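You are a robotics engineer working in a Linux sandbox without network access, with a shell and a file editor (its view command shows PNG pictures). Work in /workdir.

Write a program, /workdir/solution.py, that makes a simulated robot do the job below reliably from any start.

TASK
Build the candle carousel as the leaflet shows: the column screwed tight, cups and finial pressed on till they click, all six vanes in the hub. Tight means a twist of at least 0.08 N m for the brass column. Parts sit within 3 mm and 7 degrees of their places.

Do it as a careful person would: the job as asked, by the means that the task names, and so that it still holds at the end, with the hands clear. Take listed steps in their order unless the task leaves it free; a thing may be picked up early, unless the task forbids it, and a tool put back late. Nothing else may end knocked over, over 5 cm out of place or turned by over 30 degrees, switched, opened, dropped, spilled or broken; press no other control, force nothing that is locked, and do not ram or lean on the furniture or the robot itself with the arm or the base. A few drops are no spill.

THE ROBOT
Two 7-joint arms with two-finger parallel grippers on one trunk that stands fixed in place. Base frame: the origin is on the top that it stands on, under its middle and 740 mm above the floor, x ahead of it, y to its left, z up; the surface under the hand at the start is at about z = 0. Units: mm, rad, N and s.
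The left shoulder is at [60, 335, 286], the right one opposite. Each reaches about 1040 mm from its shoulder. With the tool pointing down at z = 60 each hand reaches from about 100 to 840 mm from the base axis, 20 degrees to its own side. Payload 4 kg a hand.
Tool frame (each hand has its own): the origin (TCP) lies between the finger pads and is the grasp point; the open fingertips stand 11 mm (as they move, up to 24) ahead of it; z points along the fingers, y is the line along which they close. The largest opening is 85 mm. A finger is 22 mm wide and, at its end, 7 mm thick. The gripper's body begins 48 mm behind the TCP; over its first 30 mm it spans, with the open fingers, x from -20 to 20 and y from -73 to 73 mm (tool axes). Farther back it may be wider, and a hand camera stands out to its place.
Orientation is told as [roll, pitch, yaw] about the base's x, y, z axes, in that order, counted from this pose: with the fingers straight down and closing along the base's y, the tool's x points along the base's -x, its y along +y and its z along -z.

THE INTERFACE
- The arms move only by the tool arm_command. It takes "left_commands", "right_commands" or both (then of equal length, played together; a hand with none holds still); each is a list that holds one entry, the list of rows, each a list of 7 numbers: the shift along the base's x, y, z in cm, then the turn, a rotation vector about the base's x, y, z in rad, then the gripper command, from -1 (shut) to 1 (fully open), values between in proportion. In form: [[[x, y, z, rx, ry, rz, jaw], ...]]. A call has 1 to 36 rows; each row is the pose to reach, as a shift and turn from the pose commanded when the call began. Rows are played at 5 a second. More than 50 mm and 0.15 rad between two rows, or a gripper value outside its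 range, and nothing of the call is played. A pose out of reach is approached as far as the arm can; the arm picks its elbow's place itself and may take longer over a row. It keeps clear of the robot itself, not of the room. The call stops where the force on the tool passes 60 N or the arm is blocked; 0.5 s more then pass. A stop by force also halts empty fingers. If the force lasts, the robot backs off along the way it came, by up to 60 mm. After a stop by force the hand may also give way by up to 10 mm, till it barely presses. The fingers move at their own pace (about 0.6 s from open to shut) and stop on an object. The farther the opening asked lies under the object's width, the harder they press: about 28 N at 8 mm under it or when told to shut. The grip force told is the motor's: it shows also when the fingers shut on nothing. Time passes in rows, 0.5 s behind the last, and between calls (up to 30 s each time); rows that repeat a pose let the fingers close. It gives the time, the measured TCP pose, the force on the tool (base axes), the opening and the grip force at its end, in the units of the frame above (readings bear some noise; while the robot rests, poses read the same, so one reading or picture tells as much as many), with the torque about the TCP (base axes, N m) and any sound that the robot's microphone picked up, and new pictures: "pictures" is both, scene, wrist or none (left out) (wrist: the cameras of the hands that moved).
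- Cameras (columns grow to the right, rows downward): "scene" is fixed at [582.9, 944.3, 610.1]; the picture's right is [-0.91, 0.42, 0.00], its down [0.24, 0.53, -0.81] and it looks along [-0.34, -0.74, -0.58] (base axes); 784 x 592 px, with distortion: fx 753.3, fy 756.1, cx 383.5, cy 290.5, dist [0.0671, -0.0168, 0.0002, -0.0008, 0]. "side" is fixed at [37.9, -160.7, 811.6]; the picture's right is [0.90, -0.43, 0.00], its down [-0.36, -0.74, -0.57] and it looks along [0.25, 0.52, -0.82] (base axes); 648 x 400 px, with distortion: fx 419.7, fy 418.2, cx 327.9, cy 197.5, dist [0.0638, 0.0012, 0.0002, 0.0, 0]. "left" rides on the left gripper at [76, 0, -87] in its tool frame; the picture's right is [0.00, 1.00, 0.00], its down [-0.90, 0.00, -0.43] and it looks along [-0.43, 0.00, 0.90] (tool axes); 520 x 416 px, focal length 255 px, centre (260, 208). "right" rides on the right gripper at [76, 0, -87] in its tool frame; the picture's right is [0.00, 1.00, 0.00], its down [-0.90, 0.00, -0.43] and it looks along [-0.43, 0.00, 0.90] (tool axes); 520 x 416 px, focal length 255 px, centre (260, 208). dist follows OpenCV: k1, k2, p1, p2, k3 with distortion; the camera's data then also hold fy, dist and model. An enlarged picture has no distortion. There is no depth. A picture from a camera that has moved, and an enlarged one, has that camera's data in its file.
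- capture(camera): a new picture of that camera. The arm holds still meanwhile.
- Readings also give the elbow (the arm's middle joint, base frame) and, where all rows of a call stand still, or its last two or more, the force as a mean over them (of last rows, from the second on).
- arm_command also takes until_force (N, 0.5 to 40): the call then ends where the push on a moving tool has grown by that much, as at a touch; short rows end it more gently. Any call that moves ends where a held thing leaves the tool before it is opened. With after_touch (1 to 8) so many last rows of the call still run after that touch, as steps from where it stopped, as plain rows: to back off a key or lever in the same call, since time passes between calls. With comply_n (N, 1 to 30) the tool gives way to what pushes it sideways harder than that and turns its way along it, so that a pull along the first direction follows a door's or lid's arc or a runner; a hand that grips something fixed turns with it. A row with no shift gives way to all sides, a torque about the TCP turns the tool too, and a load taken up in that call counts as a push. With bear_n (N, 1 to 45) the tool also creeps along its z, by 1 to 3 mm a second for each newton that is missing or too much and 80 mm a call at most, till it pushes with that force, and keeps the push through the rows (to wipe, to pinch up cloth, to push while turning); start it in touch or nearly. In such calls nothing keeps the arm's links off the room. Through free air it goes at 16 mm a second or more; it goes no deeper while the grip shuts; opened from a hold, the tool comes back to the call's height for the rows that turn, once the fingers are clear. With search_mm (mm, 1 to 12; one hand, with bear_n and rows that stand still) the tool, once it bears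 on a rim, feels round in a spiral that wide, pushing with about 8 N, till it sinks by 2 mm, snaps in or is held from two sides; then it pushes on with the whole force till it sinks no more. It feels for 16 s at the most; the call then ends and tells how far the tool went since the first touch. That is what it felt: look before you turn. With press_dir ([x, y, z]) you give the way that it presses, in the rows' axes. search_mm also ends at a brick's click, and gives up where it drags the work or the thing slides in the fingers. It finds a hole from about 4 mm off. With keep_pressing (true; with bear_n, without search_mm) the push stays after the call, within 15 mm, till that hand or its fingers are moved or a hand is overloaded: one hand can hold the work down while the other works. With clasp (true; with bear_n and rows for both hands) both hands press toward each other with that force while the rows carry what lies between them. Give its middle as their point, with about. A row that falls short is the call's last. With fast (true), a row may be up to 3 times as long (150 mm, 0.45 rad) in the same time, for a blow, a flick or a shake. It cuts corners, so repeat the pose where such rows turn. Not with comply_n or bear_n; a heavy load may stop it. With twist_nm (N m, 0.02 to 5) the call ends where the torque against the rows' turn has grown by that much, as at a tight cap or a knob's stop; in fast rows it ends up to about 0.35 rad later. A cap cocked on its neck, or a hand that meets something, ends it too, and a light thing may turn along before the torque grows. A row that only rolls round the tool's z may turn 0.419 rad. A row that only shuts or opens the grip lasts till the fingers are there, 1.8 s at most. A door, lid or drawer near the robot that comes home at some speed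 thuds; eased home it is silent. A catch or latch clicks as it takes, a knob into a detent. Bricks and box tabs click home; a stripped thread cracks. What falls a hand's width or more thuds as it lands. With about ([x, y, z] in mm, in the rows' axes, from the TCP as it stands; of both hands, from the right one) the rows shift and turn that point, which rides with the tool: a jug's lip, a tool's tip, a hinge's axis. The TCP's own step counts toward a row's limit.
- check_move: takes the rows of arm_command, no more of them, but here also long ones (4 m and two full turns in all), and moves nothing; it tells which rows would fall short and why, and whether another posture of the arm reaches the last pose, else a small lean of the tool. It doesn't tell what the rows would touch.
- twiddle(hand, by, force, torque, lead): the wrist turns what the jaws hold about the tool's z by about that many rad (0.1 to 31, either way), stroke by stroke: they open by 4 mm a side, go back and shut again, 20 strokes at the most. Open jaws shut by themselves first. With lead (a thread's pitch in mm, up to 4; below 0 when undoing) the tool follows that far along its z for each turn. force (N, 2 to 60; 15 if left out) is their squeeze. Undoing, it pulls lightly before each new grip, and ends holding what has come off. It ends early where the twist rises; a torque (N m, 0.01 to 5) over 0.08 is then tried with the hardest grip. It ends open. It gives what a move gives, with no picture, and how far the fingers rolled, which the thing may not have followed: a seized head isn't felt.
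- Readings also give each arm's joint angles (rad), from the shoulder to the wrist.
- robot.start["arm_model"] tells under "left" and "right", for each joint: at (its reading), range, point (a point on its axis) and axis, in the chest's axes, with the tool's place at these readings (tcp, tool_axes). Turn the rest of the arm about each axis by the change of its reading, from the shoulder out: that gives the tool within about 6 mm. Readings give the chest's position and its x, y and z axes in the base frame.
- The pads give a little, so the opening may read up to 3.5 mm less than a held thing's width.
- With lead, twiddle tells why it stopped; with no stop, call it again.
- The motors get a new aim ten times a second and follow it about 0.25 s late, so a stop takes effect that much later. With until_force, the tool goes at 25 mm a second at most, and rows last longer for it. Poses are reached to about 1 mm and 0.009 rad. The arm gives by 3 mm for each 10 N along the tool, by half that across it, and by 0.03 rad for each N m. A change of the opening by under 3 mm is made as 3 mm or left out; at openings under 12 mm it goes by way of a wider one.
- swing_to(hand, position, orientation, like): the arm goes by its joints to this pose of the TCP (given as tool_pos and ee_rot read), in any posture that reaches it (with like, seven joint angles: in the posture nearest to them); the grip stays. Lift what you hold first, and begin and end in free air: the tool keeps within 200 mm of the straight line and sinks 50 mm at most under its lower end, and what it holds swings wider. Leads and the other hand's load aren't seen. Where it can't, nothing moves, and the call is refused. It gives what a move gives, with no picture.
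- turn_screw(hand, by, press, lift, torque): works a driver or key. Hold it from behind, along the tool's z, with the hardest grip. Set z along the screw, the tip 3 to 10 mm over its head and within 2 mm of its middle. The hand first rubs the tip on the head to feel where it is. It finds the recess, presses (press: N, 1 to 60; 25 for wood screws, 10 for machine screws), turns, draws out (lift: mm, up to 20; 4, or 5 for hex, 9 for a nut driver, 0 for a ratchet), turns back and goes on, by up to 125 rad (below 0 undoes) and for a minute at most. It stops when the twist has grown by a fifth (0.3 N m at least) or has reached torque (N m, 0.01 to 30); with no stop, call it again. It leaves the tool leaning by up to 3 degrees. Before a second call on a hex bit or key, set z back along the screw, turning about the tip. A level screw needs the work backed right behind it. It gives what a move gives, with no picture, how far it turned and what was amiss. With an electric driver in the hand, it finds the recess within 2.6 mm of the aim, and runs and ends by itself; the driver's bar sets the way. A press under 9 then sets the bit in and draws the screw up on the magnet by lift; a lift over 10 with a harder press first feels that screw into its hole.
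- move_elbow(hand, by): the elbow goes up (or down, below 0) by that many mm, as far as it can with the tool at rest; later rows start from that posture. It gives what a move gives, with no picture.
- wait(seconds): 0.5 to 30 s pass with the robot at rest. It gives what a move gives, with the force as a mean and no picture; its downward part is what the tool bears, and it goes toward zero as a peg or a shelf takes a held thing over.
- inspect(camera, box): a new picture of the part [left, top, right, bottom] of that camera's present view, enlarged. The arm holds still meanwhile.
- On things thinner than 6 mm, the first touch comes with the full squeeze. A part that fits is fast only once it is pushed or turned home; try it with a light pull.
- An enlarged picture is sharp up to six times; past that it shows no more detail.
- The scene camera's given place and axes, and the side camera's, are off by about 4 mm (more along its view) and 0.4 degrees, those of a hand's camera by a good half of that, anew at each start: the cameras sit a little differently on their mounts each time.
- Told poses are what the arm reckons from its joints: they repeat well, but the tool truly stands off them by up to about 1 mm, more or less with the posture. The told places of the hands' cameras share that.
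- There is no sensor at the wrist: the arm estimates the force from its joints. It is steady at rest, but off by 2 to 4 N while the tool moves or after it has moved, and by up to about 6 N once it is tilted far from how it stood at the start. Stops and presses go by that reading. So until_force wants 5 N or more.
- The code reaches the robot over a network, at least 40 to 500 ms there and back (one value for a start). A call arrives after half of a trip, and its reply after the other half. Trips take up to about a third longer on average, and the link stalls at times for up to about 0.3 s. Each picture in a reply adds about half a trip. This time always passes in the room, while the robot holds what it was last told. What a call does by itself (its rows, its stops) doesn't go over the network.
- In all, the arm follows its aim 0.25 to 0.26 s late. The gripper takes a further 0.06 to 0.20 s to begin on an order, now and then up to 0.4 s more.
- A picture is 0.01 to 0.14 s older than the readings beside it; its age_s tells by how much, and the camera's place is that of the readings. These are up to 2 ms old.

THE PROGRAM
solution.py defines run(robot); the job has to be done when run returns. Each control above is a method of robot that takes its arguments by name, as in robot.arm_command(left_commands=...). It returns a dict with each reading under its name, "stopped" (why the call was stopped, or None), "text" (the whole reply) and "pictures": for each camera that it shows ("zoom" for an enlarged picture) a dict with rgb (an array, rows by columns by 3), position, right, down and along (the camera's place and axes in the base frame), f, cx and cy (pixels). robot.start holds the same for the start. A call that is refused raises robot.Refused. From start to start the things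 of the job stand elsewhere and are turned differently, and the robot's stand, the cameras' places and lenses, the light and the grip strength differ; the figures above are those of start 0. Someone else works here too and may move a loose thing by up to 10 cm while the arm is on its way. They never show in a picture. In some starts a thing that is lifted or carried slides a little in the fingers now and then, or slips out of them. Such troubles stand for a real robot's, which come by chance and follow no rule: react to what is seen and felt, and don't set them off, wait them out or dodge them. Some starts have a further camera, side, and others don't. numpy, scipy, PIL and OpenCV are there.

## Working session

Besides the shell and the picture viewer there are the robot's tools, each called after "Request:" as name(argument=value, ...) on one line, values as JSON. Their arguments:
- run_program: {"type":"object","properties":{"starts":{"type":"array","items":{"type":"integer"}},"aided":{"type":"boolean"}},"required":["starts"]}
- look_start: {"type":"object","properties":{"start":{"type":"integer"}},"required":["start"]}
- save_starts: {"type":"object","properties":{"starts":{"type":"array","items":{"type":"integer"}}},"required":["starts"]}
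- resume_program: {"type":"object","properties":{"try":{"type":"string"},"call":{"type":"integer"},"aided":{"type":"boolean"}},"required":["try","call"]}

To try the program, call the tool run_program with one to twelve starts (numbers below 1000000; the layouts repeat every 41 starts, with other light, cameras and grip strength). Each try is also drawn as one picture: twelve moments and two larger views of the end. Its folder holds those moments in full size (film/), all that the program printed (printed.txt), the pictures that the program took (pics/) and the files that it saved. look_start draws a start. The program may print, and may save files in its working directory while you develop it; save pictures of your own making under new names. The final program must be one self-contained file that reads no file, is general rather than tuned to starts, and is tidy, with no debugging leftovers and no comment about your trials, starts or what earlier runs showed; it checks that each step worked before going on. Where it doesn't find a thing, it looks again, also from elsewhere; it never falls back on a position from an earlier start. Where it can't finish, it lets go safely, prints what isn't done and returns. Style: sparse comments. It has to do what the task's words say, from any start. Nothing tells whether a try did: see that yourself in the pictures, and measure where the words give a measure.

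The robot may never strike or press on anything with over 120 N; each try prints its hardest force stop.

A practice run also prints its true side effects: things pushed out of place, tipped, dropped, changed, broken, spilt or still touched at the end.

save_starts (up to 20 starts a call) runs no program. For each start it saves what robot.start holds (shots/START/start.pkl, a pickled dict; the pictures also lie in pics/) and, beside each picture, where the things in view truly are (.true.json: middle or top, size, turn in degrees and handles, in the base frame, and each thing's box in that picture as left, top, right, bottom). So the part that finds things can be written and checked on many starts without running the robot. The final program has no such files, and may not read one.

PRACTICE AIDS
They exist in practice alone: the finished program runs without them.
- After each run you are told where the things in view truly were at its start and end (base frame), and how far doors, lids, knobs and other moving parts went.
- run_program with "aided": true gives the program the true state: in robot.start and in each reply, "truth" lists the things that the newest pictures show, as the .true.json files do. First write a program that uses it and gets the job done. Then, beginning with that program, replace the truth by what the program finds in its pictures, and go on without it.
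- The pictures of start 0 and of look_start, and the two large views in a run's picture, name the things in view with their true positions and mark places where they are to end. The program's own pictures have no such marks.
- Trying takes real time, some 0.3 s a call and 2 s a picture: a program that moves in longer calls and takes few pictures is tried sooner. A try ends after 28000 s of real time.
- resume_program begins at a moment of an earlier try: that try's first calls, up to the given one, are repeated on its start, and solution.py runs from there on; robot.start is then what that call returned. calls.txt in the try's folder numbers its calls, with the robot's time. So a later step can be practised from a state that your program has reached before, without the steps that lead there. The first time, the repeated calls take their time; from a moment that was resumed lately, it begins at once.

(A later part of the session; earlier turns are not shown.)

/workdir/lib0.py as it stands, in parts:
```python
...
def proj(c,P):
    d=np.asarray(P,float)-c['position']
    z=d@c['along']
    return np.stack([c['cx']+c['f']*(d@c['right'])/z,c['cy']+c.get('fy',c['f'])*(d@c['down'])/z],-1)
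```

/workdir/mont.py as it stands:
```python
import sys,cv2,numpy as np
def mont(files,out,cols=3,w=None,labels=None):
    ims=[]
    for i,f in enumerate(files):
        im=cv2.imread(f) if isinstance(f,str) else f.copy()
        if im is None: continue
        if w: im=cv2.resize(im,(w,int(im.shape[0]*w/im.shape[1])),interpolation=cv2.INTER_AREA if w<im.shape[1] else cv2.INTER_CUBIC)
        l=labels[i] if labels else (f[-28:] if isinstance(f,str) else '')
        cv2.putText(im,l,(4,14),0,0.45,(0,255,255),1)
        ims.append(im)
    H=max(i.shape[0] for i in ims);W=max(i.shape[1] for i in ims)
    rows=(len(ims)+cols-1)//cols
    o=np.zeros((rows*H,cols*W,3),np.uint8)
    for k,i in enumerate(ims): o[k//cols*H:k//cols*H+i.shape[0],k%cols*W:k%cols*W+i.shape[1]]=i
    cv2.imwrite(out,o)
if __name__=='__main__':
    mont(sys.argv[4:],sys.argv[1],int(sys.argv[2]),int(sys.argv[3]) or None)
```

Request:
run_program(starts=[0], aided=true)

```text
start 0: the program ran to its end; ended at 114 s after 91 calls; force stops 0; side effects: none; picture: runs/007_start0/film.png
truly, at the start (base frame, mm): carousel base middle [274.0, 264.0, 15.0], turned -153.0 degrees; chime candle middle [587.0, 453.0, 36.0], turned -135.0 degrees; chime candle middle [555.0, 421.0, 36.0], turned -135.0 degrees; chime candle middle [523.0, 389.0, 36.0], turned -135.0 degrees; fan hub middle [255.0, 508.0, 18.0], turned -108.0 degrees; fan vane middle [90.0, 215.0, 24.0], turned -45.0 degrees; fan vane middle [51.0, 176.0, 24.0], turned -45.0 degrees; fan vane middle [12.0, 137.0, 24.0], turned -45.0 degrees; fan vane middle [206.0, 98.0, 24.0], turned -45.0 degrees; fan vane middle [167.0, 59.0, 24.0], turned -45.0 degrees; fan vane middle [128.0, 20.0, 24.0], turned -45.0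 degrees; brass column middle [440.0, 301.0, 71.0], turned -125.0 degrees; brass cup middle [401.0, 434.0, 12.0], turned -112.0 degrees; brass cup middle [409.0, 347.0, 12.0], turned -136.0 degrees; brass cup middle [461.0, 448.0, 12.0], turned -152.0 degrees; flame finial middle [352.0, 463.0, 16.0], turned -121.0 degrees
truly, at the end (base frame, mm): carousel base middle [274.0, 264.0, 15.0], turned -153.0 degrees; chime candle middle [587.0, 453.0, 36.0], turned -135.0 degrees; chime candle middle [555.0, 421.0, 36.0], turned -135.0 degrees; chime candle middle [523.0, 389.0, 36.0], turned -135.0 degrees; fan hub middle [255.0, 508.0, 18.0], turned -108.0 degrees; fan vane middle [90.0, 215.0, 24.0], turned -45.0 degrees; fan vane middle [51.0, 176.0, 24.0], turned -45.0 degrees; fan vane middle [12.0, 137.0, 24.0], turned -45.0 degrees; fan vane middle [206.0, 98.0, 24.0], turned -45.0 degrees; fan vane middle [167.0, 59.0, 24.0], turned -45.0 degrees; fan vane middle [128.0, 20.0, 24.0], turned -45.0 degrees; brass column middle [440.0, 301.0, 71.0], turned -125.0 degrees; brass cup middle [401.0, 434.0, 12.0], turned -112.0 degrees; brass cup middle [409.0, 347.0, 12.0], turned -136.0 degrees; brass cup middle [461.0, 448.0, 12.0], turned -152.0 degrees; flame finial middle [352.0, 463.0, 16.0], turned -121.0 degrees
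 -0.7 -0.3]
(0, 0, -3) [0.  0.1 0.3] [-0.007, -0.002, -0.803] [-1.5 -1.4 -0.1]
    [0.  0.2 0.4] [-0.005, -0.001, -0.803] [-1.4 -1.4 -0.1]
    [0.  0.2 0.4] [-0.005, -0.001, -0.803] [-1.4 -1.5 -0.1]
(0.5, 0, 0) [-0.5  0.2  0.4] [-0.005, -0.001, -0.803] [-1.3 -1.5 -0.2]
    [-0.5  0.2  0.4] [-0.005, -0.001, -0.803] [-1.4 -1.5 -0.1]
    [-0.5  0.2  0.4] [-0.005, -0.001, -0.803] [-1.4 -1.5 -0.1]
(0.5, 0, 0) [0.4 0.5 0. ] [-0.007, -0.002, -0.803] [ 0.  -1.9 -1. ]
    [0.3 0.6 0.1] [-0.005, -0.002, -0.803] [-0.1 -1.9 -1. ]
    [0.3 0.6 0. ] [-0.005, -0.002, -0.803] [ 0.  -1.9 -1. ]
(0.5, 0, 0) [-0.2  0.6  0. ] [-0.005, -0.002, -0.803] [-0.1 -1.9 -1.1]
    [-0.2  0.6  0. ] [-0.005, -0.002, -0.803] [ 0.  -1.9 -1. ]
    [-0.2  0.6  0. ] [-0.005, -0.002, -0.803] [-0.1 -1.9 -1. ]
(-0.5, 0, 0) [0.3 0.6 0. ] [-0.005, -0.002, -0.803] [ 0.  -1.8 -1. ]
    [0.3 0.6 0. ] [-0.005, -0.002, -0.803] [-0.1 -1.9 -1. ]
    [0.3 0.6 0. ] [-0.005, -0.002, -0.803] [ 0.  -1.8 -1. ]
(0, 0.5, 0) [0.3 0.1 0. ] [-0.005, -0.002, -0.803] [-0.1 -1.8 -1. ]
    [0.3 0.1 0. ] [-0.005, -0.002, -0.803] [ 0.  -1.8 -1. ]
    [0.3 0.1 0. ] [-0.005, -0.002, -0.803] [ 0.  -1.8 -1. ]
(0, 0.5, 0) [ 0.3 -0.4  0. ] [-0.005, -0.002, -0.803] [ 0.  -1.8 -1. ]
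    [ 0.3 -0.4  0. ] [-0.005, -0.002, -0.803] [-0.1 -1.8 -0.9]
    [ 0.3 -0.4  0. ] [-0.005, -0.002, -0.803] [-0.1 -1.8 -1. ]
(0, -0.5, 0) [0.3 0.1 0. ] [-0.005, -0.002, -0.803] [-0.1 -1.8 -0.9]
    [0.3 0.1 0. ] [-0.005, -0.002, -0.803] [-0.2 -1.8 -0.9]
    [0.3 0.1 0. ] [-0.005, -0.002, -0.803] [-0.1 -1.8 -1. ]
(2, 0, 0) [0.  0.4 0.2] [-0.005, -0.002, -0.803] [-1.4 -1.5 -0.8]
    [0.1 0.4 0.2] [-0.005, -0.002, -0.803] [-1.4 -1.4 -0.8]
    [0.1 0.4 0.2] [-0.005, -0.002, -0.803] [-1.3 -1.4 -0.8]
(-2, 0, 0) [0.2 0.1 0.2] [-0.005, -0.002, -0.803] [-1.4 -1.  -1. ]
    [0.2 0.1 0.2] [-0.005, -0.002, -0.803] [-1.3 -1.  -0.9]
    [0.2 0.1 0.2] [-0.005, -0.002, -0.803] [-1.4 -1.  -1. ]
(0, 0, -40) [ 0.2  0.5 -0.1] [-0.007, -0.002, -0.805] [-0.7 -0.1  0.2]
    [0.1 0.5 0.2] [-0.005, -0.002, -0.803] [-0.4 -0.3 -0.5]
    [0.1 0.5 0.1] [-0.005, -0.002, -0.803] [-0.5 -0.4 -0.6]
(0, 0, 40) [ 0.   0.5 -0.4] [-0.005, -0.002, -0.803] [-1.1 -0.4 -1.9]
    [-0.1  0.3 -0.1] [-0.005, -0.002, -0.803] [-1.4 -1.1 -1.3]
    [-0.1  0.3 -0.1] [-0.005, -0.002, -0.803] [-1.4 -1.1 -1.3]
(30, 0, 0) [ 0.   0.4 -0.8] [-0.009, -0.001, -0.802] [-2.1 -0.3 -1. ]
    [-0.1  0.4 -0.7] [-0.005, -0.002, -0.803] [-2.2  0.1 -1. ]
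    [-0.1  0.4 -0.7] [-0.005, -0.002, -0.803] [-2.2  0.  -1. ]
```

```bash
cd /workdir; head -24 runs/007_start0/printed.txt; python3 - <<'E'
from lib0 import *
from mont import mont
o=pickle.load(open('runs/007_start0/views.pkl','rb'))
k=[n for n in o if isinstance(o[n],tuple)]
mont([o[n][0]['rgb'][...,::-1] for n in k],'tmp/m1.png',4,labels=k)
k=[n for n in o if not isinstance(o[n],tuple)]
mont([o[n]['rgb'][...,::-1] for n in k],'tmp/m2.png',3,w=640,labels=k)
E
```

```text
base0 None [ 0.1  0.7 -0.2] [0.002 0.004 0.   ] [1.785, 0.611, 2.152, 2.368, -0.545, 1.194, -2.463]
base1 None [-0.6 -0.5 -0.3] [-0.001 -0.004  0.003] [1.974, 0.368, 2.142, 2.361, -0.36, 1.019, -1.944]
base2 None [ 0.3 -0.4  0.4] [-0.002  0.007 -0.003] [2.182, 0.199, 2.217, 2.335, -0.197, 0.929, -1.382]
base3 None [-0.2 -0.   0.2] [ 0.002 -0.005 -0.002] [2.299, 0.089, 2.229, 2.293, -0.093, 0.909, -0.752]
base4 None [0.6 0.5 0.2] [ 0.     0.    -0.001] [2.421, 0.045, 2.26, 2.274, -0.045, 0.899, -0.075]
base5 None [-0.5 -0.1 -0.6] [0.    0.    0.004] [2.508, 0.056, 2.288, 2.283, -0.052, 0.895, 0.677]
cup0 None [-1.2 -0.5 -0.8] [-0.002 -0.002  0.002] [2.384, -0.538, 2.601, 2.14, 0.499, 0.588, -1.784]
fin0 None [0.7 0.2 0. ] [-0.     0.002  0.003] [2.215, -0.489, 2.58, 2.248, 0.517, 0.529, -1.677]
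hub0 None [-0.5 -0.6  0.1] [-0.     0.002  0.003] [1.817, -0.375, 2.517, 2.412, 0.494, 0.468, -1.353]
can0 None [ 0.9 -1.3  0.6] [-0.003  0.003 -0.004] [2.597, -0.719, 2.618, 1.604, 0.424, 0.934, -2.475]
col0 None [ 0.   0.5 -0.4] [ 0.005 -0.002  0.003] [2.648, -0.365, 2.478, 1.915, 0.267, 0.953, -2.632]
vane0 None [ 0.2 -0.3  0.2] [-0.005  0.002  0.   ] [1.316, 0.62, 0.047, 1.766, -0.037, 0.752, 1.105]
vane1 None [-0.5 -0.6 -0.2] [0.    0.004 0.005] [1.574, 0.613, 0.433, 1.752, -0.321, 0.846, -0.22]
vane2 None [0.5 0.  0.3] [-0.001  0.004  0.   ] [1.827, 0.716, 0.86, 1.761, -0.646, 0.969, -1.491]
    [ 0.  -0.4 -0.4] [-0.005, -0.002, -0.803] [-1.7 -0.4 -1. ]
    [ 0.  -0.4 -0.4] [-0.005, -0.002, -0.803] [-1.7 -0.3 -1. ]
(0, 0, -20) [ 0.3  0.2 -0.2] [-0.007, -0.002, -0.803] [-1.8 -0.8  0.6]
    [ 0.   0.1 -0.2] [-0.005, -0.002, -0.803] [-1.7 -0.7 -0.3]
    [ 0.   0.1 -0.2] [-0.005, -0.002, -0.803] [-1.7 -0.7 -0.3]
(0, 0, -3) [0.  0.1 0.3] [-0.007, -0.002, -0.803] [-1.5 -1.4 -0.1]
    [0.  0.2 0.4] [-0.005, -0.001, -0.803] [-1.4 -1.4 -0.1]
    [0.  0.2 0.4] [-0.005, -0.001, -0.803] [-1.4 -1.5 -0.1]
(0.5, 0, 0) [-0.5  0.2  0.4] [-0.005, -0.001, -0.803] [-1.3 -1.5 -0.2]
    [-0.5  0.2  0.4] [-0.005, -0.001, -0.803] [-1.4 -1.5 -0.1]
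```

View /workdir/tmp/m1.png

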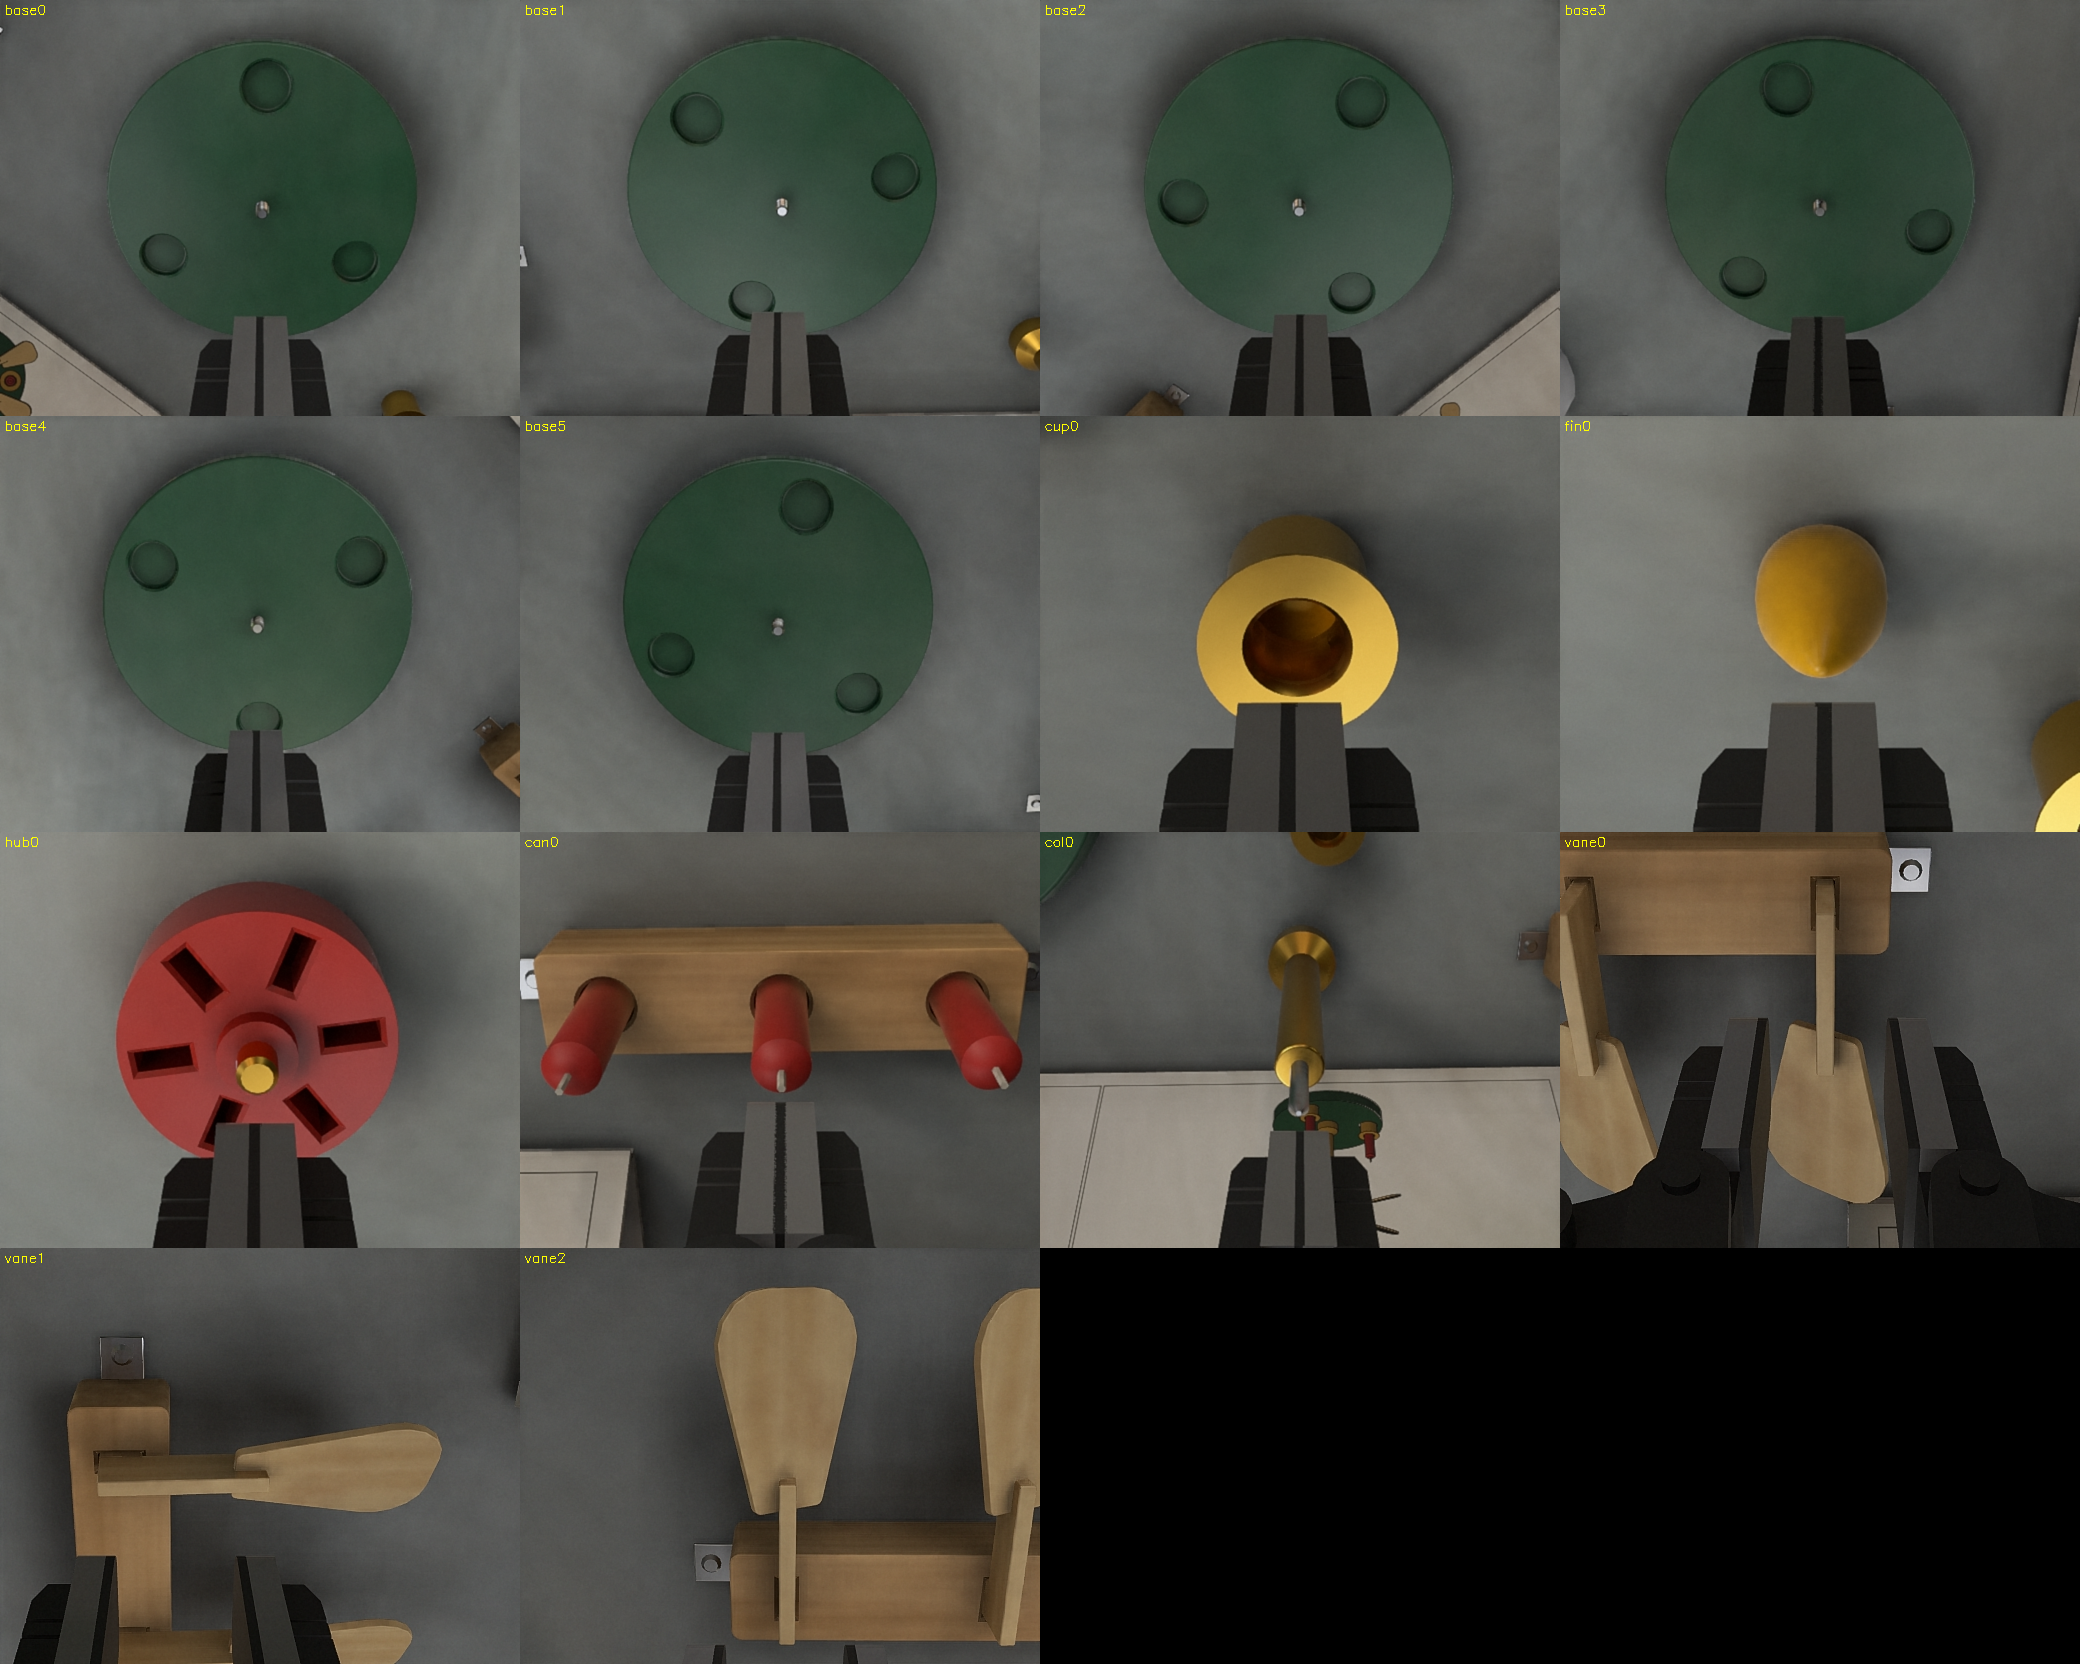

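View /workdir/tmp/m2.png

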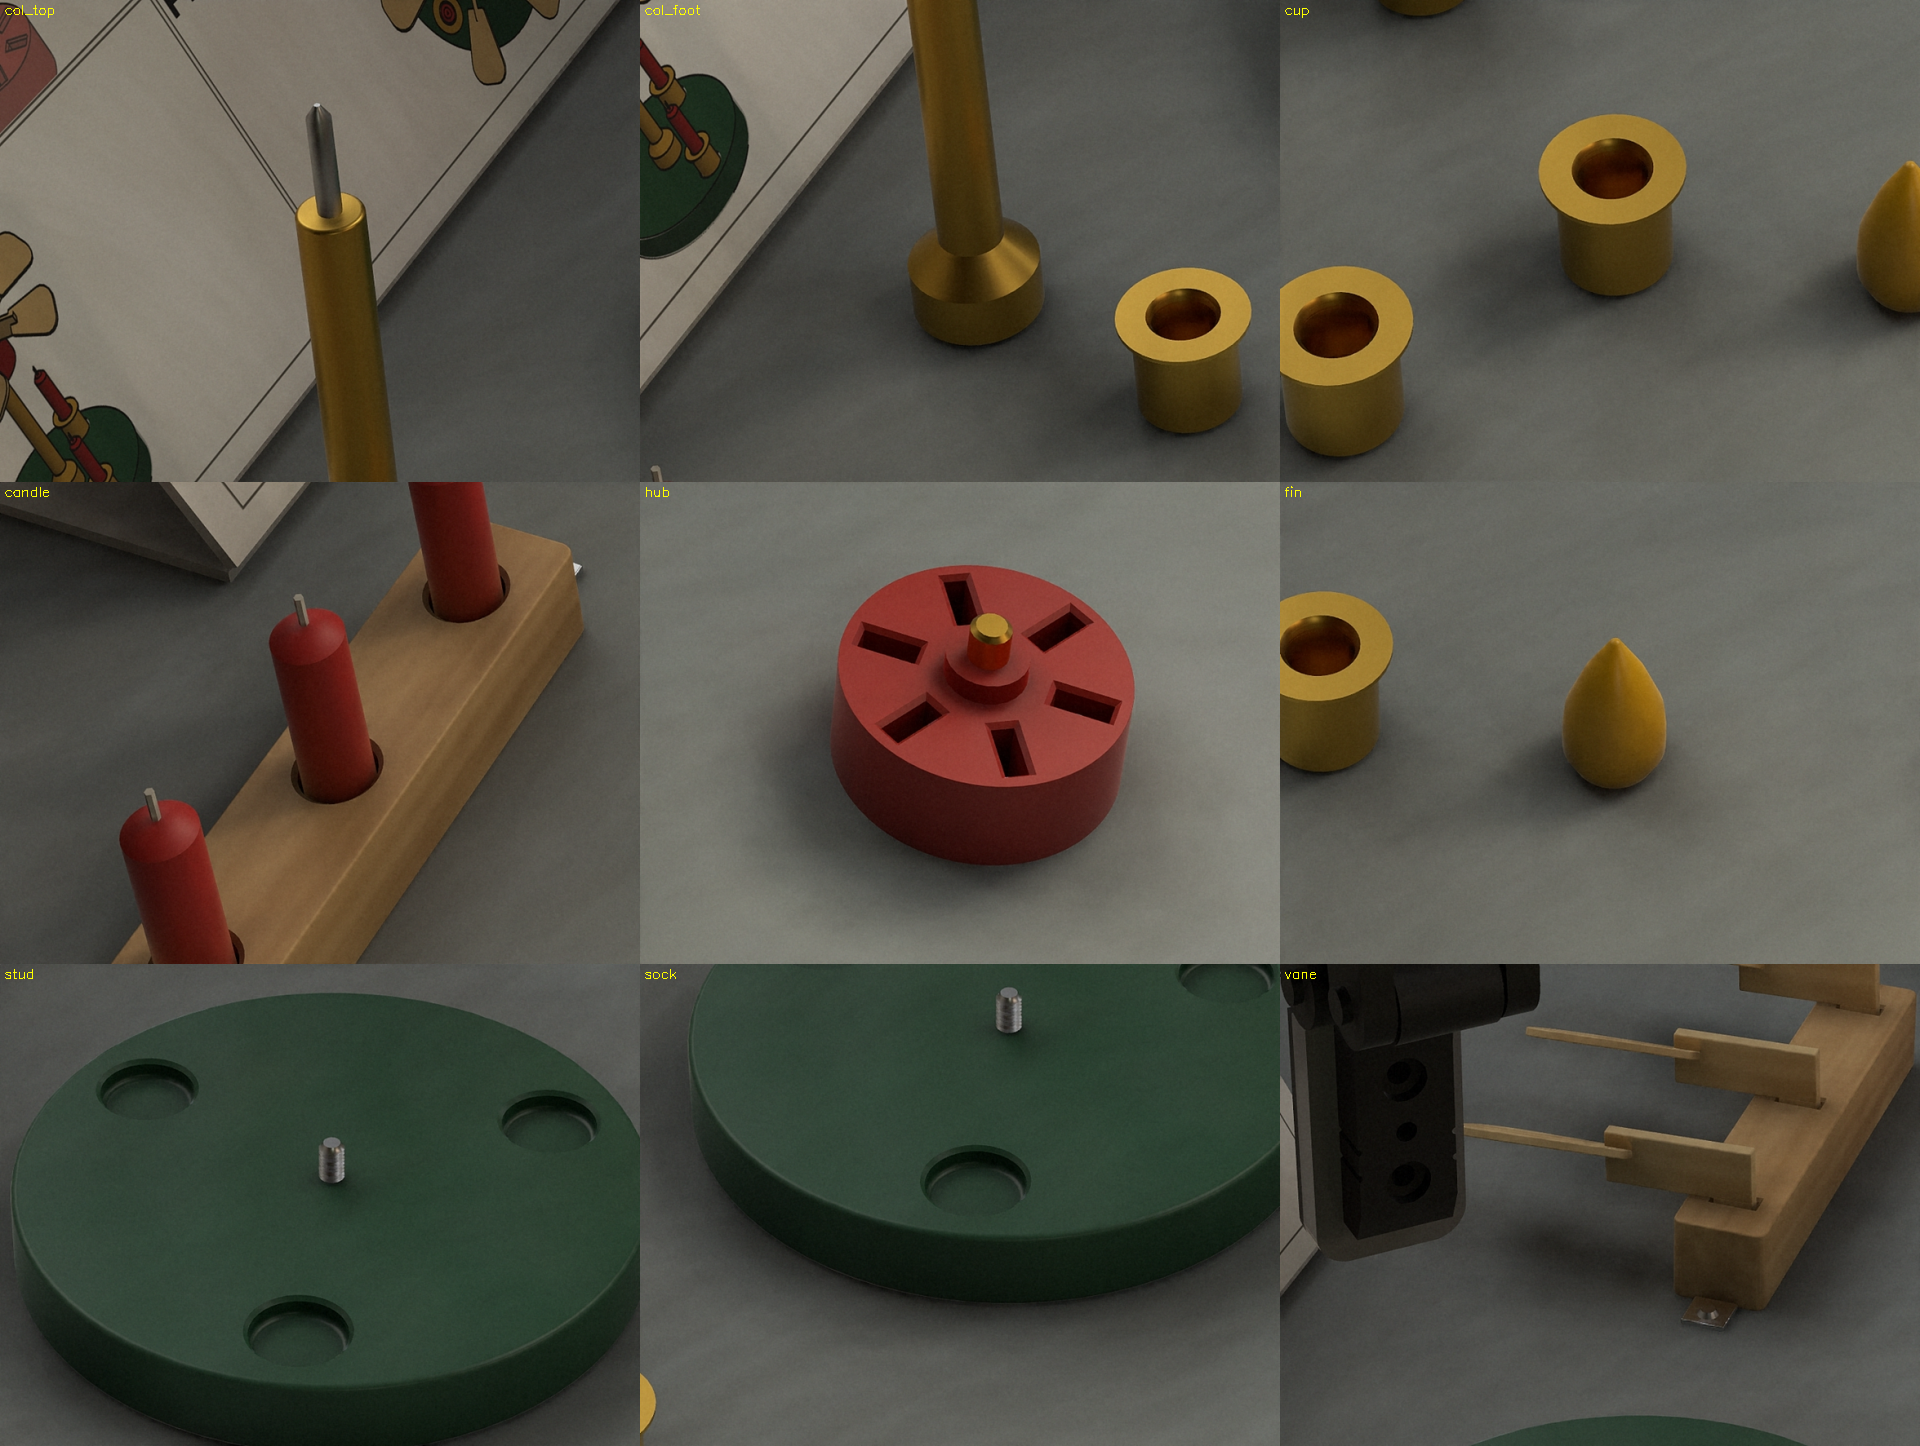

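```bash
cd /workdir; cat > geo.py <<'E'
"""one-off shape measurement"""
from lib0 import *
from scipy.optimize import least_squares
from scipy.ndimage import map_coordinates
from mont import mont
def prep(rgb,s=1.0): return cv2.GaussianBlur(np.log(rgb.astype(np.float32)+20),(0,0),s)
def seek(img,uv,n,w):
    t=np.stack([-n[:,1],n[:,0]],1)
    s=np.arange(-w-1,w+1.01,.5)
    pr=0
    for k in(-2,-1,0,1,2):
        q=(uv[:,None]+s[None,:,None]*n[:,None]+k*t[:,None]).astype(np.float32)
        pr=pr+cv2.remap(img,q[...,0],q[...,1],cv2.INTER_CUBIC,borderMode=cv2.BORDER_REPLICATE)/5
    g=np.linalg.norm(pr[:,2:]-pr[:,:-2],axis=2);s=s[1:-1]
    pk=(g[:,1:-1]>g[:,:-2])&(g[:,1:-1]>=g[:,2:])
    sc=np.where(pk,np.sqrt(g[:,1:-1])*np.exp(-.5*(s[1:-1]/(.6*w))**2),0)
    i=sc.argmax(1)+1;r=np.arange(len(i))
    a,b,c=g[r,i-1],g[r,i],g[r,i+1]
    d=s[i]+.25*(a-c)/np.minimum(a-2*b+c,-1e-9)
    return d,np.where(sc.max(1)>0,b,0)
def lathe(prof,rings,eye,N=90):
    prof=np.array(prof,float);d=np.diff(prof,axis=0);ln=np.linalg.norm(d,axis=1);n=np.stack([d[:,1],-d[:,0]],1)/ln[:,None]
    rho=np.hypot(*eye[:2]);a0=np.arctan2(eye[1],eye[0])
    P=[];T=[];V=[]
    a=np.arange(N)*2*np.pi/N
    e=np.stack([np.cos(a),np.sin(a),0*a],1)
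    for i in range(1,len(prof)-1):
        r,z=prof[i];p=e*r+[0,0,z]
        f=[n[k,0]*(rho*np.cos(a-a0)-r)+n[k,1]*(eye[2]-z)>0 for k in(i-1,i)]
        P.append(p);T.append(np.stack([-e[:,1],e[:,0],0*a],1));V.append((f[0]|f[1]) if i in rings else f[0]^f[1])
    for k in range(len(d)):
        if abs(n[k,0])<1e-3: continue
        c=(prof[k,0]-n[k,1]*(eye[2]-prof[k,1])/n[k,0])/rho
        for sg in(1,-1):
            b=a0+sg*np.arccos(np.clip(c,-1,1));u=np.array([np.cos(b),np.sin(b),0])
            t=np.linspace(.1,.9,8)[:,None]
            rz=prof[k]+t*d[k]
            P.append(rz[:,:1]*u+rz[:,1:]*[0,0,1]);T.append(np.tile((d[k,0]*u+[0,0,d[k,1]])/ln[k],(8,1)));V.append(np.full(8,abs(c)<1))
    P,T,V=map(np.concatenate,(P,T,V))
    return P,T,V
def hidden(prof,P,eye):
    prof=np.array(prof,float)
    m=np.zeros((int(prof[:,1].max()*10)+30,int(prof[:,0].max()*10)+30),np.uint8)
    pl=np.vstack([prof,prof[::-1]*[-1,1]])
    cv2.fillPoly(m,[np.round(pl*10+[0,10]).astype(np.int32)],1);m=cv2.erode(m,np.ones((5,5)))
    u=eye-P;u/=np.linalg.norm(u,axis=1)[:,None]
    Q=P[:,None]+u[:,None]*np.arange(.5,150,.5)[None,:,None]
    r=np.clip((np.hypot(Q[...,0],Q[...,1])*10).astype(int),0,m.shape[1]-1);z=np.clip((Q[...,2]*10+10).astype(int),0,m.shape[0]-1)
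    return m[z,r].any(1)
def line(a,b,n=10):
    a,b=np.array(a,float),np.array(b,float);t=np.linspace(.08,.92,n)[:,None]
    return a+t*(b-a),np.tile((b-a)/np.linalg.norm(b-a),(n,1)),np.ones(n,bool)
def cat(*L): return tuple(np.concatenate(x) for x in zip(*L))
def solve(views,model,par,free,wins=(14,10,7,5,3,3,2),prior=None,out='tmp/m1.png',cols=3,scale=2):
    """views: list of pics; model(par,k,vis)-> (cam,P,T,V)"""
    imgs=[prep(v['rgb']) for v in views]
    x0=np.array([par[k] for k in free],float)
    for w in wins:
        obs=[]
        for k in range(len(views)):
            c,P,T,V=model(par,k,True)
            uv=proj(c,P);t=proj(c,P+.05*T)-uv;t/=np.linalg.norm(t,axis=1)[:,None]+1e-12;n=np.stack([-t[:,1],t[:,0]],1)
            h,wd=imgs[k].shape[:2]
            V=V&(uv[:,0]>3)&(uv[:,0]<wd-4)&(uv[:,1]>3)&(uv[:,1]<h-4)
            d,g=seek(imgs[k],uv[V],n[V],w)
            ok=g>.015
            idx=np.flatnonzero(V)[ok]
            obs.append((idx,uv[idx]+d[ok,None]*n[idx],n[idx],np.sqrt(np.minimum(g[ok]/.06,1)),np.flatnonzero(V)))
        def res(x):
            p={**par,**dict(zip(free,x))};r=[]
            for k,(idx,q,n,wt,_) in enumerate(obs):
                c,P,T,V=model(p,k,False)
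                r.append(((proj(c,P[idx])-q)*n).sum(1)*wt)
            r.append(np.array([(x[i]-x0[i])/(prior or {}).get(f,5) for i,f in enumerate(free)]))
            return np.concatenate(r)
        s=least_squares(res,[par[k] for k in free],loss='cauchy',f_scale=max(.5,w/5),diff_step=None,max_nfev=12)
        par={**par,**dict(zip(free,s.x))}
    print('median res',np.median(abs(s.fun)).round(3),{k:round(float(par[k]),3) for k in free})
    ims=[]
    for k,v in enumerate(views):
        im=cv2.resize((255*(v['rgb'][...,::-1]/255.)**.7).astype(np.uint8),None,fx=scale,fy=scale,interpolation=cv2.INTER_CUBIC)
        c,P,T,V=model(par,k,True)
        for u in proj(c,P[V]): cv2.circle(im,tuple(np.round(((u+.5)*scale-.5)*16).astype(int)),14,(255,255,0),-1,cv2.LINE_AA,4)
        ims.append(im)
    mont(ims,out,cols)
    return par
def fix(pic,R,par,pre=''):
    Q=Rot.from_rotvec(R@np.radians([par[pre+'rx'],par[pre+'ry'],par[pre+'rz']])).as_matrix()
    return {**pic,'position':pic['position']+R@[par[pre+'tx'],par[pre+'ty'],par[pre+'tz']],**{k:Q@pic[k] for k in('right','down','along')}}
E
cat > t_base.py <<'E'
from geo import *
o=pickle.load(open('runs/007_start0/views.pkl','rb'))
V=[o[f'base{k}'] for k in range(6)]
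def base_pts(p,eye,vis):
    prof=[(0,0),(75,0),(75,p['H']-p['fil']),(75-p['fil'],p['H']),(3,p['H']),(3,29),(2.2,30),(0,30)]
    P,T,Vv=lathe(prof,[6],eye)
    if vis: Vv=Vv&~hidden(prof,P,eye)
    L=[(P,T,Vv)]
    for k in range(3):
        a=np.radians(p['yaw']+120*k);c=np.array([np.cos(a),np.sin(a),0])*p['rs']
        b=np.arange(40)*2*np.pi/40;e=np.stack([np.cos(b),np.sin(b),0*b],1)
        L.append((c+e*p['rm']+[0,0,p['H']],np.stack([-e[:,1],e[:,0],0*b],1),np.ones(40,bool)))
    return cat(*L)
def model(p,k,vis):
    c=fix(V[k][0],V[k][2],p);o_=np.array([p['x'],p['y'],p['z']])
    P,T,Vv=base_pts(p,c['position']-o_,vis)
    return c,P+o_,T,Vv
par=dict(x=274,y=264,z=0,yaw=-183,H=20,fil=1,rs=56,rm=12.2,tx=0,ty=0,tz=0,rx=0,ry=0,rz=0)
par=solve([v[0] for v in V],model,par,['x','y','yaw','rs','tx','ty','tz','rx','ry','rz'],prior=dict(rx=.3,ry=.3,rz=.3),wins=(16,14,10,7,5))
par=solve([v[0] for v in V],model,par,['x','y','z','yaw','rs','rm','tx','ty','tz','rx','ry','rz'],prior=dict(rx=.3,ry=.3,rz=.3),wins=(3,3,2),scale=1.3)
E
python3 t_base.py
```

```text
median res 0.607 {'x': 274.379, 'y': 265.088, 'yaw': -177.741, 'rs': 56.075, 'tx': -4.525, 'ty': -7.173, 'tz': -6.79, 'rx': -0.153, 'ry': 0.891, 'rz': -4.707}
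median res 0.526 {'x': 274.375, 'y': 265.108, 'z': -11.103, 'yaw': -176.254, 'rs': 55.784, 'rm': 11.783, 'tx': -5.552, 'ty': -9.34, 'tz': 4.88, 'rx': -0.091, 'ry': 0.968, 'rz': -6.267}
```

View /workdir/tmp/m1.png

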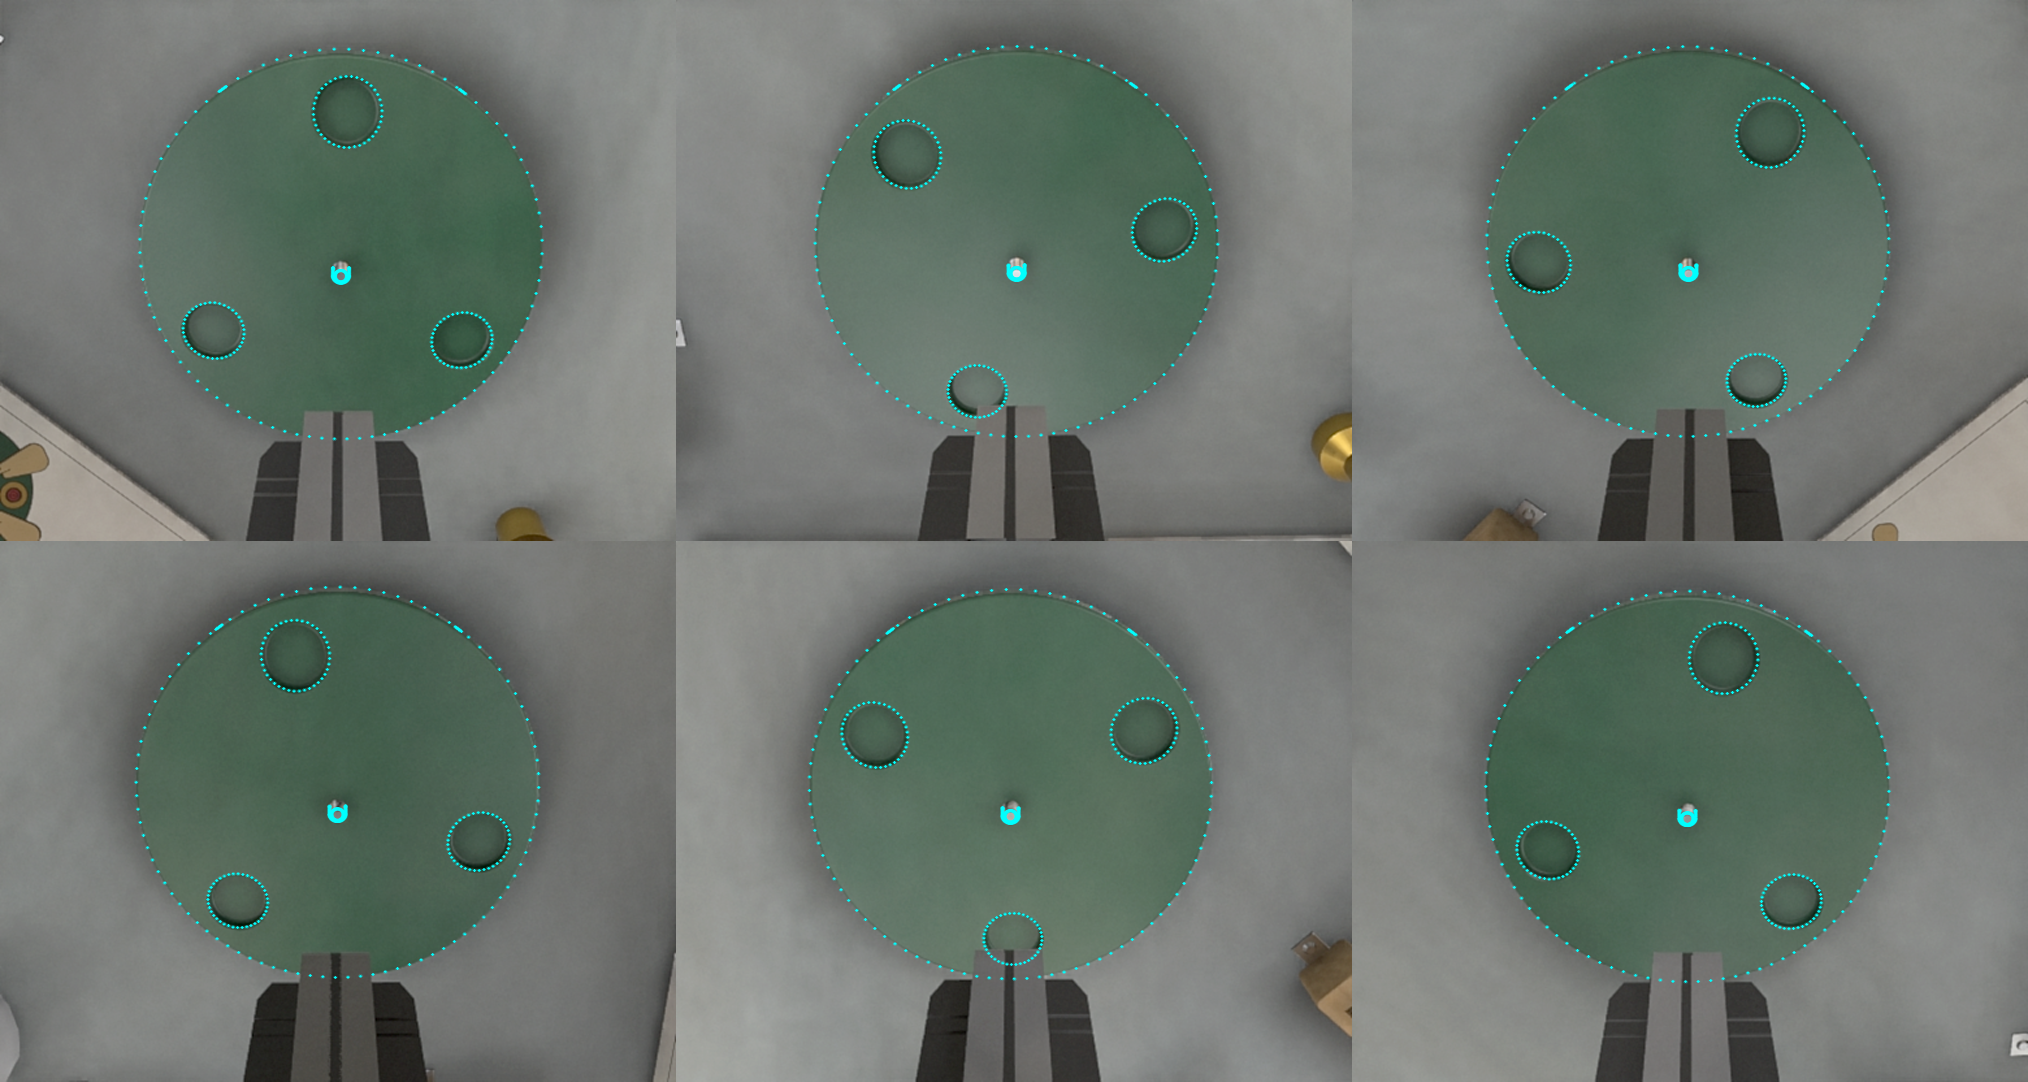

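```bash
cd /workdir; python3 - <<'E'
s=open('geo.py').read()
s=s.replace("""                r.append(((proj(c,P[idx])-q)*n).sum(1)*wt)""","""                e=((proj(c,P[idx])-q)*n).sum(1);fs=max(.6,w/5)
                r.append(np.sign(e)*fs*np.sqrt(np.log1p((e/fs)**2))*wt*.5)""")
s=s.replace("loss='cauchy',f_scale=max(.5,w/5),diff_step=None,max_nfev=12","max_nfev=12")
s=s.replace("x0[i])/(prior or {}).get(f,5)","x0[i])/(prior or {}).get(f,3)")
open('geo.py','w').write(s)
E
cat > t_shapes.py <<'E'
from geo import *
import sys
o=pickle.load(open('runs/007_start0/views.pkl','rb'))
def run(name,views,xy,shape,par,free,extra=None,start=None):
    pics=[o[v][0] if isinstance(o[v],tuple) else o[v] for v in views]
    for k,v in enumerate(views):
        s=(start or {}).get(v,(0,0,0) if isinstance(o[v],tuple) else SC)
        par.update({f'x{k}':s[0],f'y{k}':s[1],f'z{k}':s[2]})
    def model(p,k,vis):
        c=pics[k];o_=np.array([xy[0]+p[f'x{k}'],xy[1]+p[f'y{k}'],p[f'z{k}']]);eye=c['position']-o_
        prof,rings=shape(p)
        P,T,V=lathe(prof,rings,eye)
        if extra: P,T,V=cat((P,T,V),extra(p,eye))
        if vis: V=V&~hidden(prof,P,eye)
        return c,P+o_,T,V
    pos=[f'{a}{k}' for k in range(len(views)) for a in 'xy']
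    par=solve(pics,model,par,pos,wins=(40,30,20,14,10),out=f'tmp/{name}.png')
    zs=[f'z{k}' for k in range(len(views))]
    par=solve(pics,model,par,pos+free+zs,wins=(10,7,5,4,3,3,2,2),out=f'tmp/{name}.png',prior={**{f:1 for f in free},**{z:1.5 for z in zs}},scale=1.3)
SC=(-3,4,0)
w=sys.argv[1:]
if 'cup' in w: run('cup',['cup','cup0'],(401,434),lambda p:([(0,0),(p['rb']-.5,0),(p['rb'],.5),(p['rb'],22),(14,24-p['t']),(14,24),(p['rm'],24),(p['ri'],24-(p['rm']-p['ri'])),(p['ri'],6),(0,6)],[5,6]),dict(rb=11,t=.8,rm=7.7,ri=6.7),['rb','rm','t'])
if 'hub' in w:
    def slots(p,eye):
        L=[]
        for k in range(6):
            R=Rot.from_euler('z',p['yaw']+60*k,degrees=True).as_matrix()
            q=[R@[x,y,p['H']] for x,y in[(p['s0'],-p['sw']),(p['s1'],-p['sw']),(p['s1'],p['sw']),(p['s0'],p['sw'])]]
            L+=[line(q[i],q[(i+1)%4],8 if i%2==0 else 3) for i in range(4)]
        return cat(*L)
    run('hub',['hub','hub0'],(255,508),lambda p:([(0,0),(28,0),(28,p['H']),(p['rb'],p['H']),(p['rb'],p['hb']),(p['rp'],p['hb']),(p['rp'],35-p['c']),(p['rp']-p['c'],35),(0,35)],[2,4,6,7]),dict(H=22,rb=8,hb=26,rp=4,c=1,yaw=-108+30,s0=12,s1=25.5,sw=3),['H','rb','hb','rp','c','yaw','s0','s1','sw'],slots)
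if 'fin' in w:
    zs=[0,3,7,11,16,21,26,30,32]
    run('fin',['fin','fin0'],(352,463),lambda p:([(0,0)]+[(p[f'r{z}'],z) for z in zs]+[(0,32)],[]),dict(r0=6.5,r3=8.5,r7=9.8,r11=10,r16=8.8,r21=6.8,r26=4.2,r30=1.9,r32=.6),[f'r{z}' for z in zs])
if 'col' in w: run('col',['col_top','col_foot','col0'],(440,301),lambda p:([(0,0),(14,0),(14,p['h1']),(p['rs'],p['h2']),(p['rs'],p['h3']-1),(p['rs']-1,p['h3']),(p['rp'],p['h3']),(p['rp'],p['h4']),(.5,141),(0,141)],[2,4]),dict(h1=12,h2=20,rs=7,h3=120,rp=2.3,h4=138),['h1','h2','rs','h3','rp','h4'])
if 'base' in w:
    def socks(p,eye):
        L=[]
        for k in range(3):
            a=np.radians(p['yaw']+120*k);c=np.array([np.cos(a),np.sin(a),0])*p['rs']
            b=np.arange(40)*2*np.pi/40;e=np.stack([np.cos(b),np.sin(b),0*b],1)
            L.append((c+e*p['rm']+[0,0,p['H']],np.stack([-e[:,1],e[:,0],0*b],1),np.ones(40,bool)))
        return cat(*L)
    run('base',['stud','sock','base0'],(274,264),lambda p:([(0,0),(75,0),(75,p['H']-1),(74,p['H']),(p['r'],p['H']),(p['r'],p['S']-.8),(p['r']-.8,p['S']),(0,p['S'])],[4,6]),dict(H=20,r=3,S=30,yaw=-183,rs=56,rm=12.2),['H','r','S','yaw','rs','rm'],socks)
if 'can' in w: run('can',['candle','can0'],(555,421),lambda p:([(0,5),(6.5,5),(6.5,p['h1']),(p['r2'],p['h2']),(p['rw'],p['h2']),(p['rw'],67),(0,67)],[2]),dict(h1=59,r2=1.5,h2=62,rw=.7),['h1','h2','rw'])
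E
python3 t_shapes.py cup hub fin col base can; python3 mont.py tmp/m1.png 1 2000 tmp/{cup,hub,fin}.png; python3 mont.py tmp/m2.png 1 2000 tmp/{col,base,can}.png
```

```text
median res 0.745 {'x0': -3.94, 'y0': -0.276, 'x1': -0.956, 'y1': 2.12}
median res 0.115 {'x0': -4.309, 'y0': -0.187, 'x1': -0.878, 'y1': 1.043, 'rb': 10.805, 'rm': 7.653, 't': 0.017, 'z0': 0.23, 'z1': -2.767}
median res 0.756 {'x0': -2.69, 'y0': 4.13, 'x1': -0.893, 'y1': 3.318}
median res 0.151 {'x0': -2.781, 'y0': 4.171, 'x1': -0.792, 'y1': 1.624, 'H': 21.947, 'rb': 7.819, 'hb': 26.396, 'rp': 3.964, 'c': 0.951, 'yaw': -77.532, 's0': 12.165, 's1': 26.001, 'sw': 3.468, 'z0': 0.016, 'z1': -3.659}
median res 0.733 {'x0': -5.168, 'y0': -5.29, 'x1': -0.592, 'y1': 3.353}
median res 0.19 {'x0': -4.888, 'y0': -4.685, 'x1': -0.51, 'y1': 3.099, 'r0': 7.305, 'r3': 9.112, 'r7': 9.95, 'r11': 9.81, 'r16': 9.059, 'r21': 7.146, 'r26': 4.863, 'r30': 2.684, 'r32': 0.6, 'z0': 0.354, 'z1': -1.081}
median res 0.505 {'x0': -1.358, 'y0': 5.989, 'x1': -1.921, 'y1': 3.124, 'x2': -1.802, 'y2': 1.318}
median res 0.177 {'x0': -1.474, 'y0': 5.571, 'x1': -1.961, 'y1': 2.964, 'x2': -0.993, 'y2': 0.426, 'h1': 12.07, 'h2': 20.041, 'rs': 6.92, 'h3': 118.582, 'rp': 2.489, 'h4': 137.863, 'z0': 0.216, 'z1': -0.263, 'z2': -2.976}
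median res 0.522 {'x0': -1.605, 'y0': 2.372, 'x1': -1.699, 'y1': 2.255, 'x2': -1.529, 'y2': -0.251}
median res 0.2 {'x0': -1.298, 'y0': 2.022, 'x1': -2.032, 'y1': 1.532, 'x2': -0.206, 'y2': -0.246, 'H': 19.873, 'r': 2.959, 'S': 29.038, 'yaw': -182.52, 'rs': 55.898, 'rm': 11.738, 'z0': 0.521, 'z1': 0.405, 'z2': -3.288}
median res 0.598 {'x0': -2.525, 'y0': 5.32, 'x1': -0.14, 'y1': -0.465}
median res 0.18 {'x0': -2.464, 'y0': 4.972, 'x1': -0.346, 'y1': -0.292, 'h1': 58.875, 'h2': 62.291, 'rw': 0.929, 'z0': -0.264, 'z1': -0.287}
```

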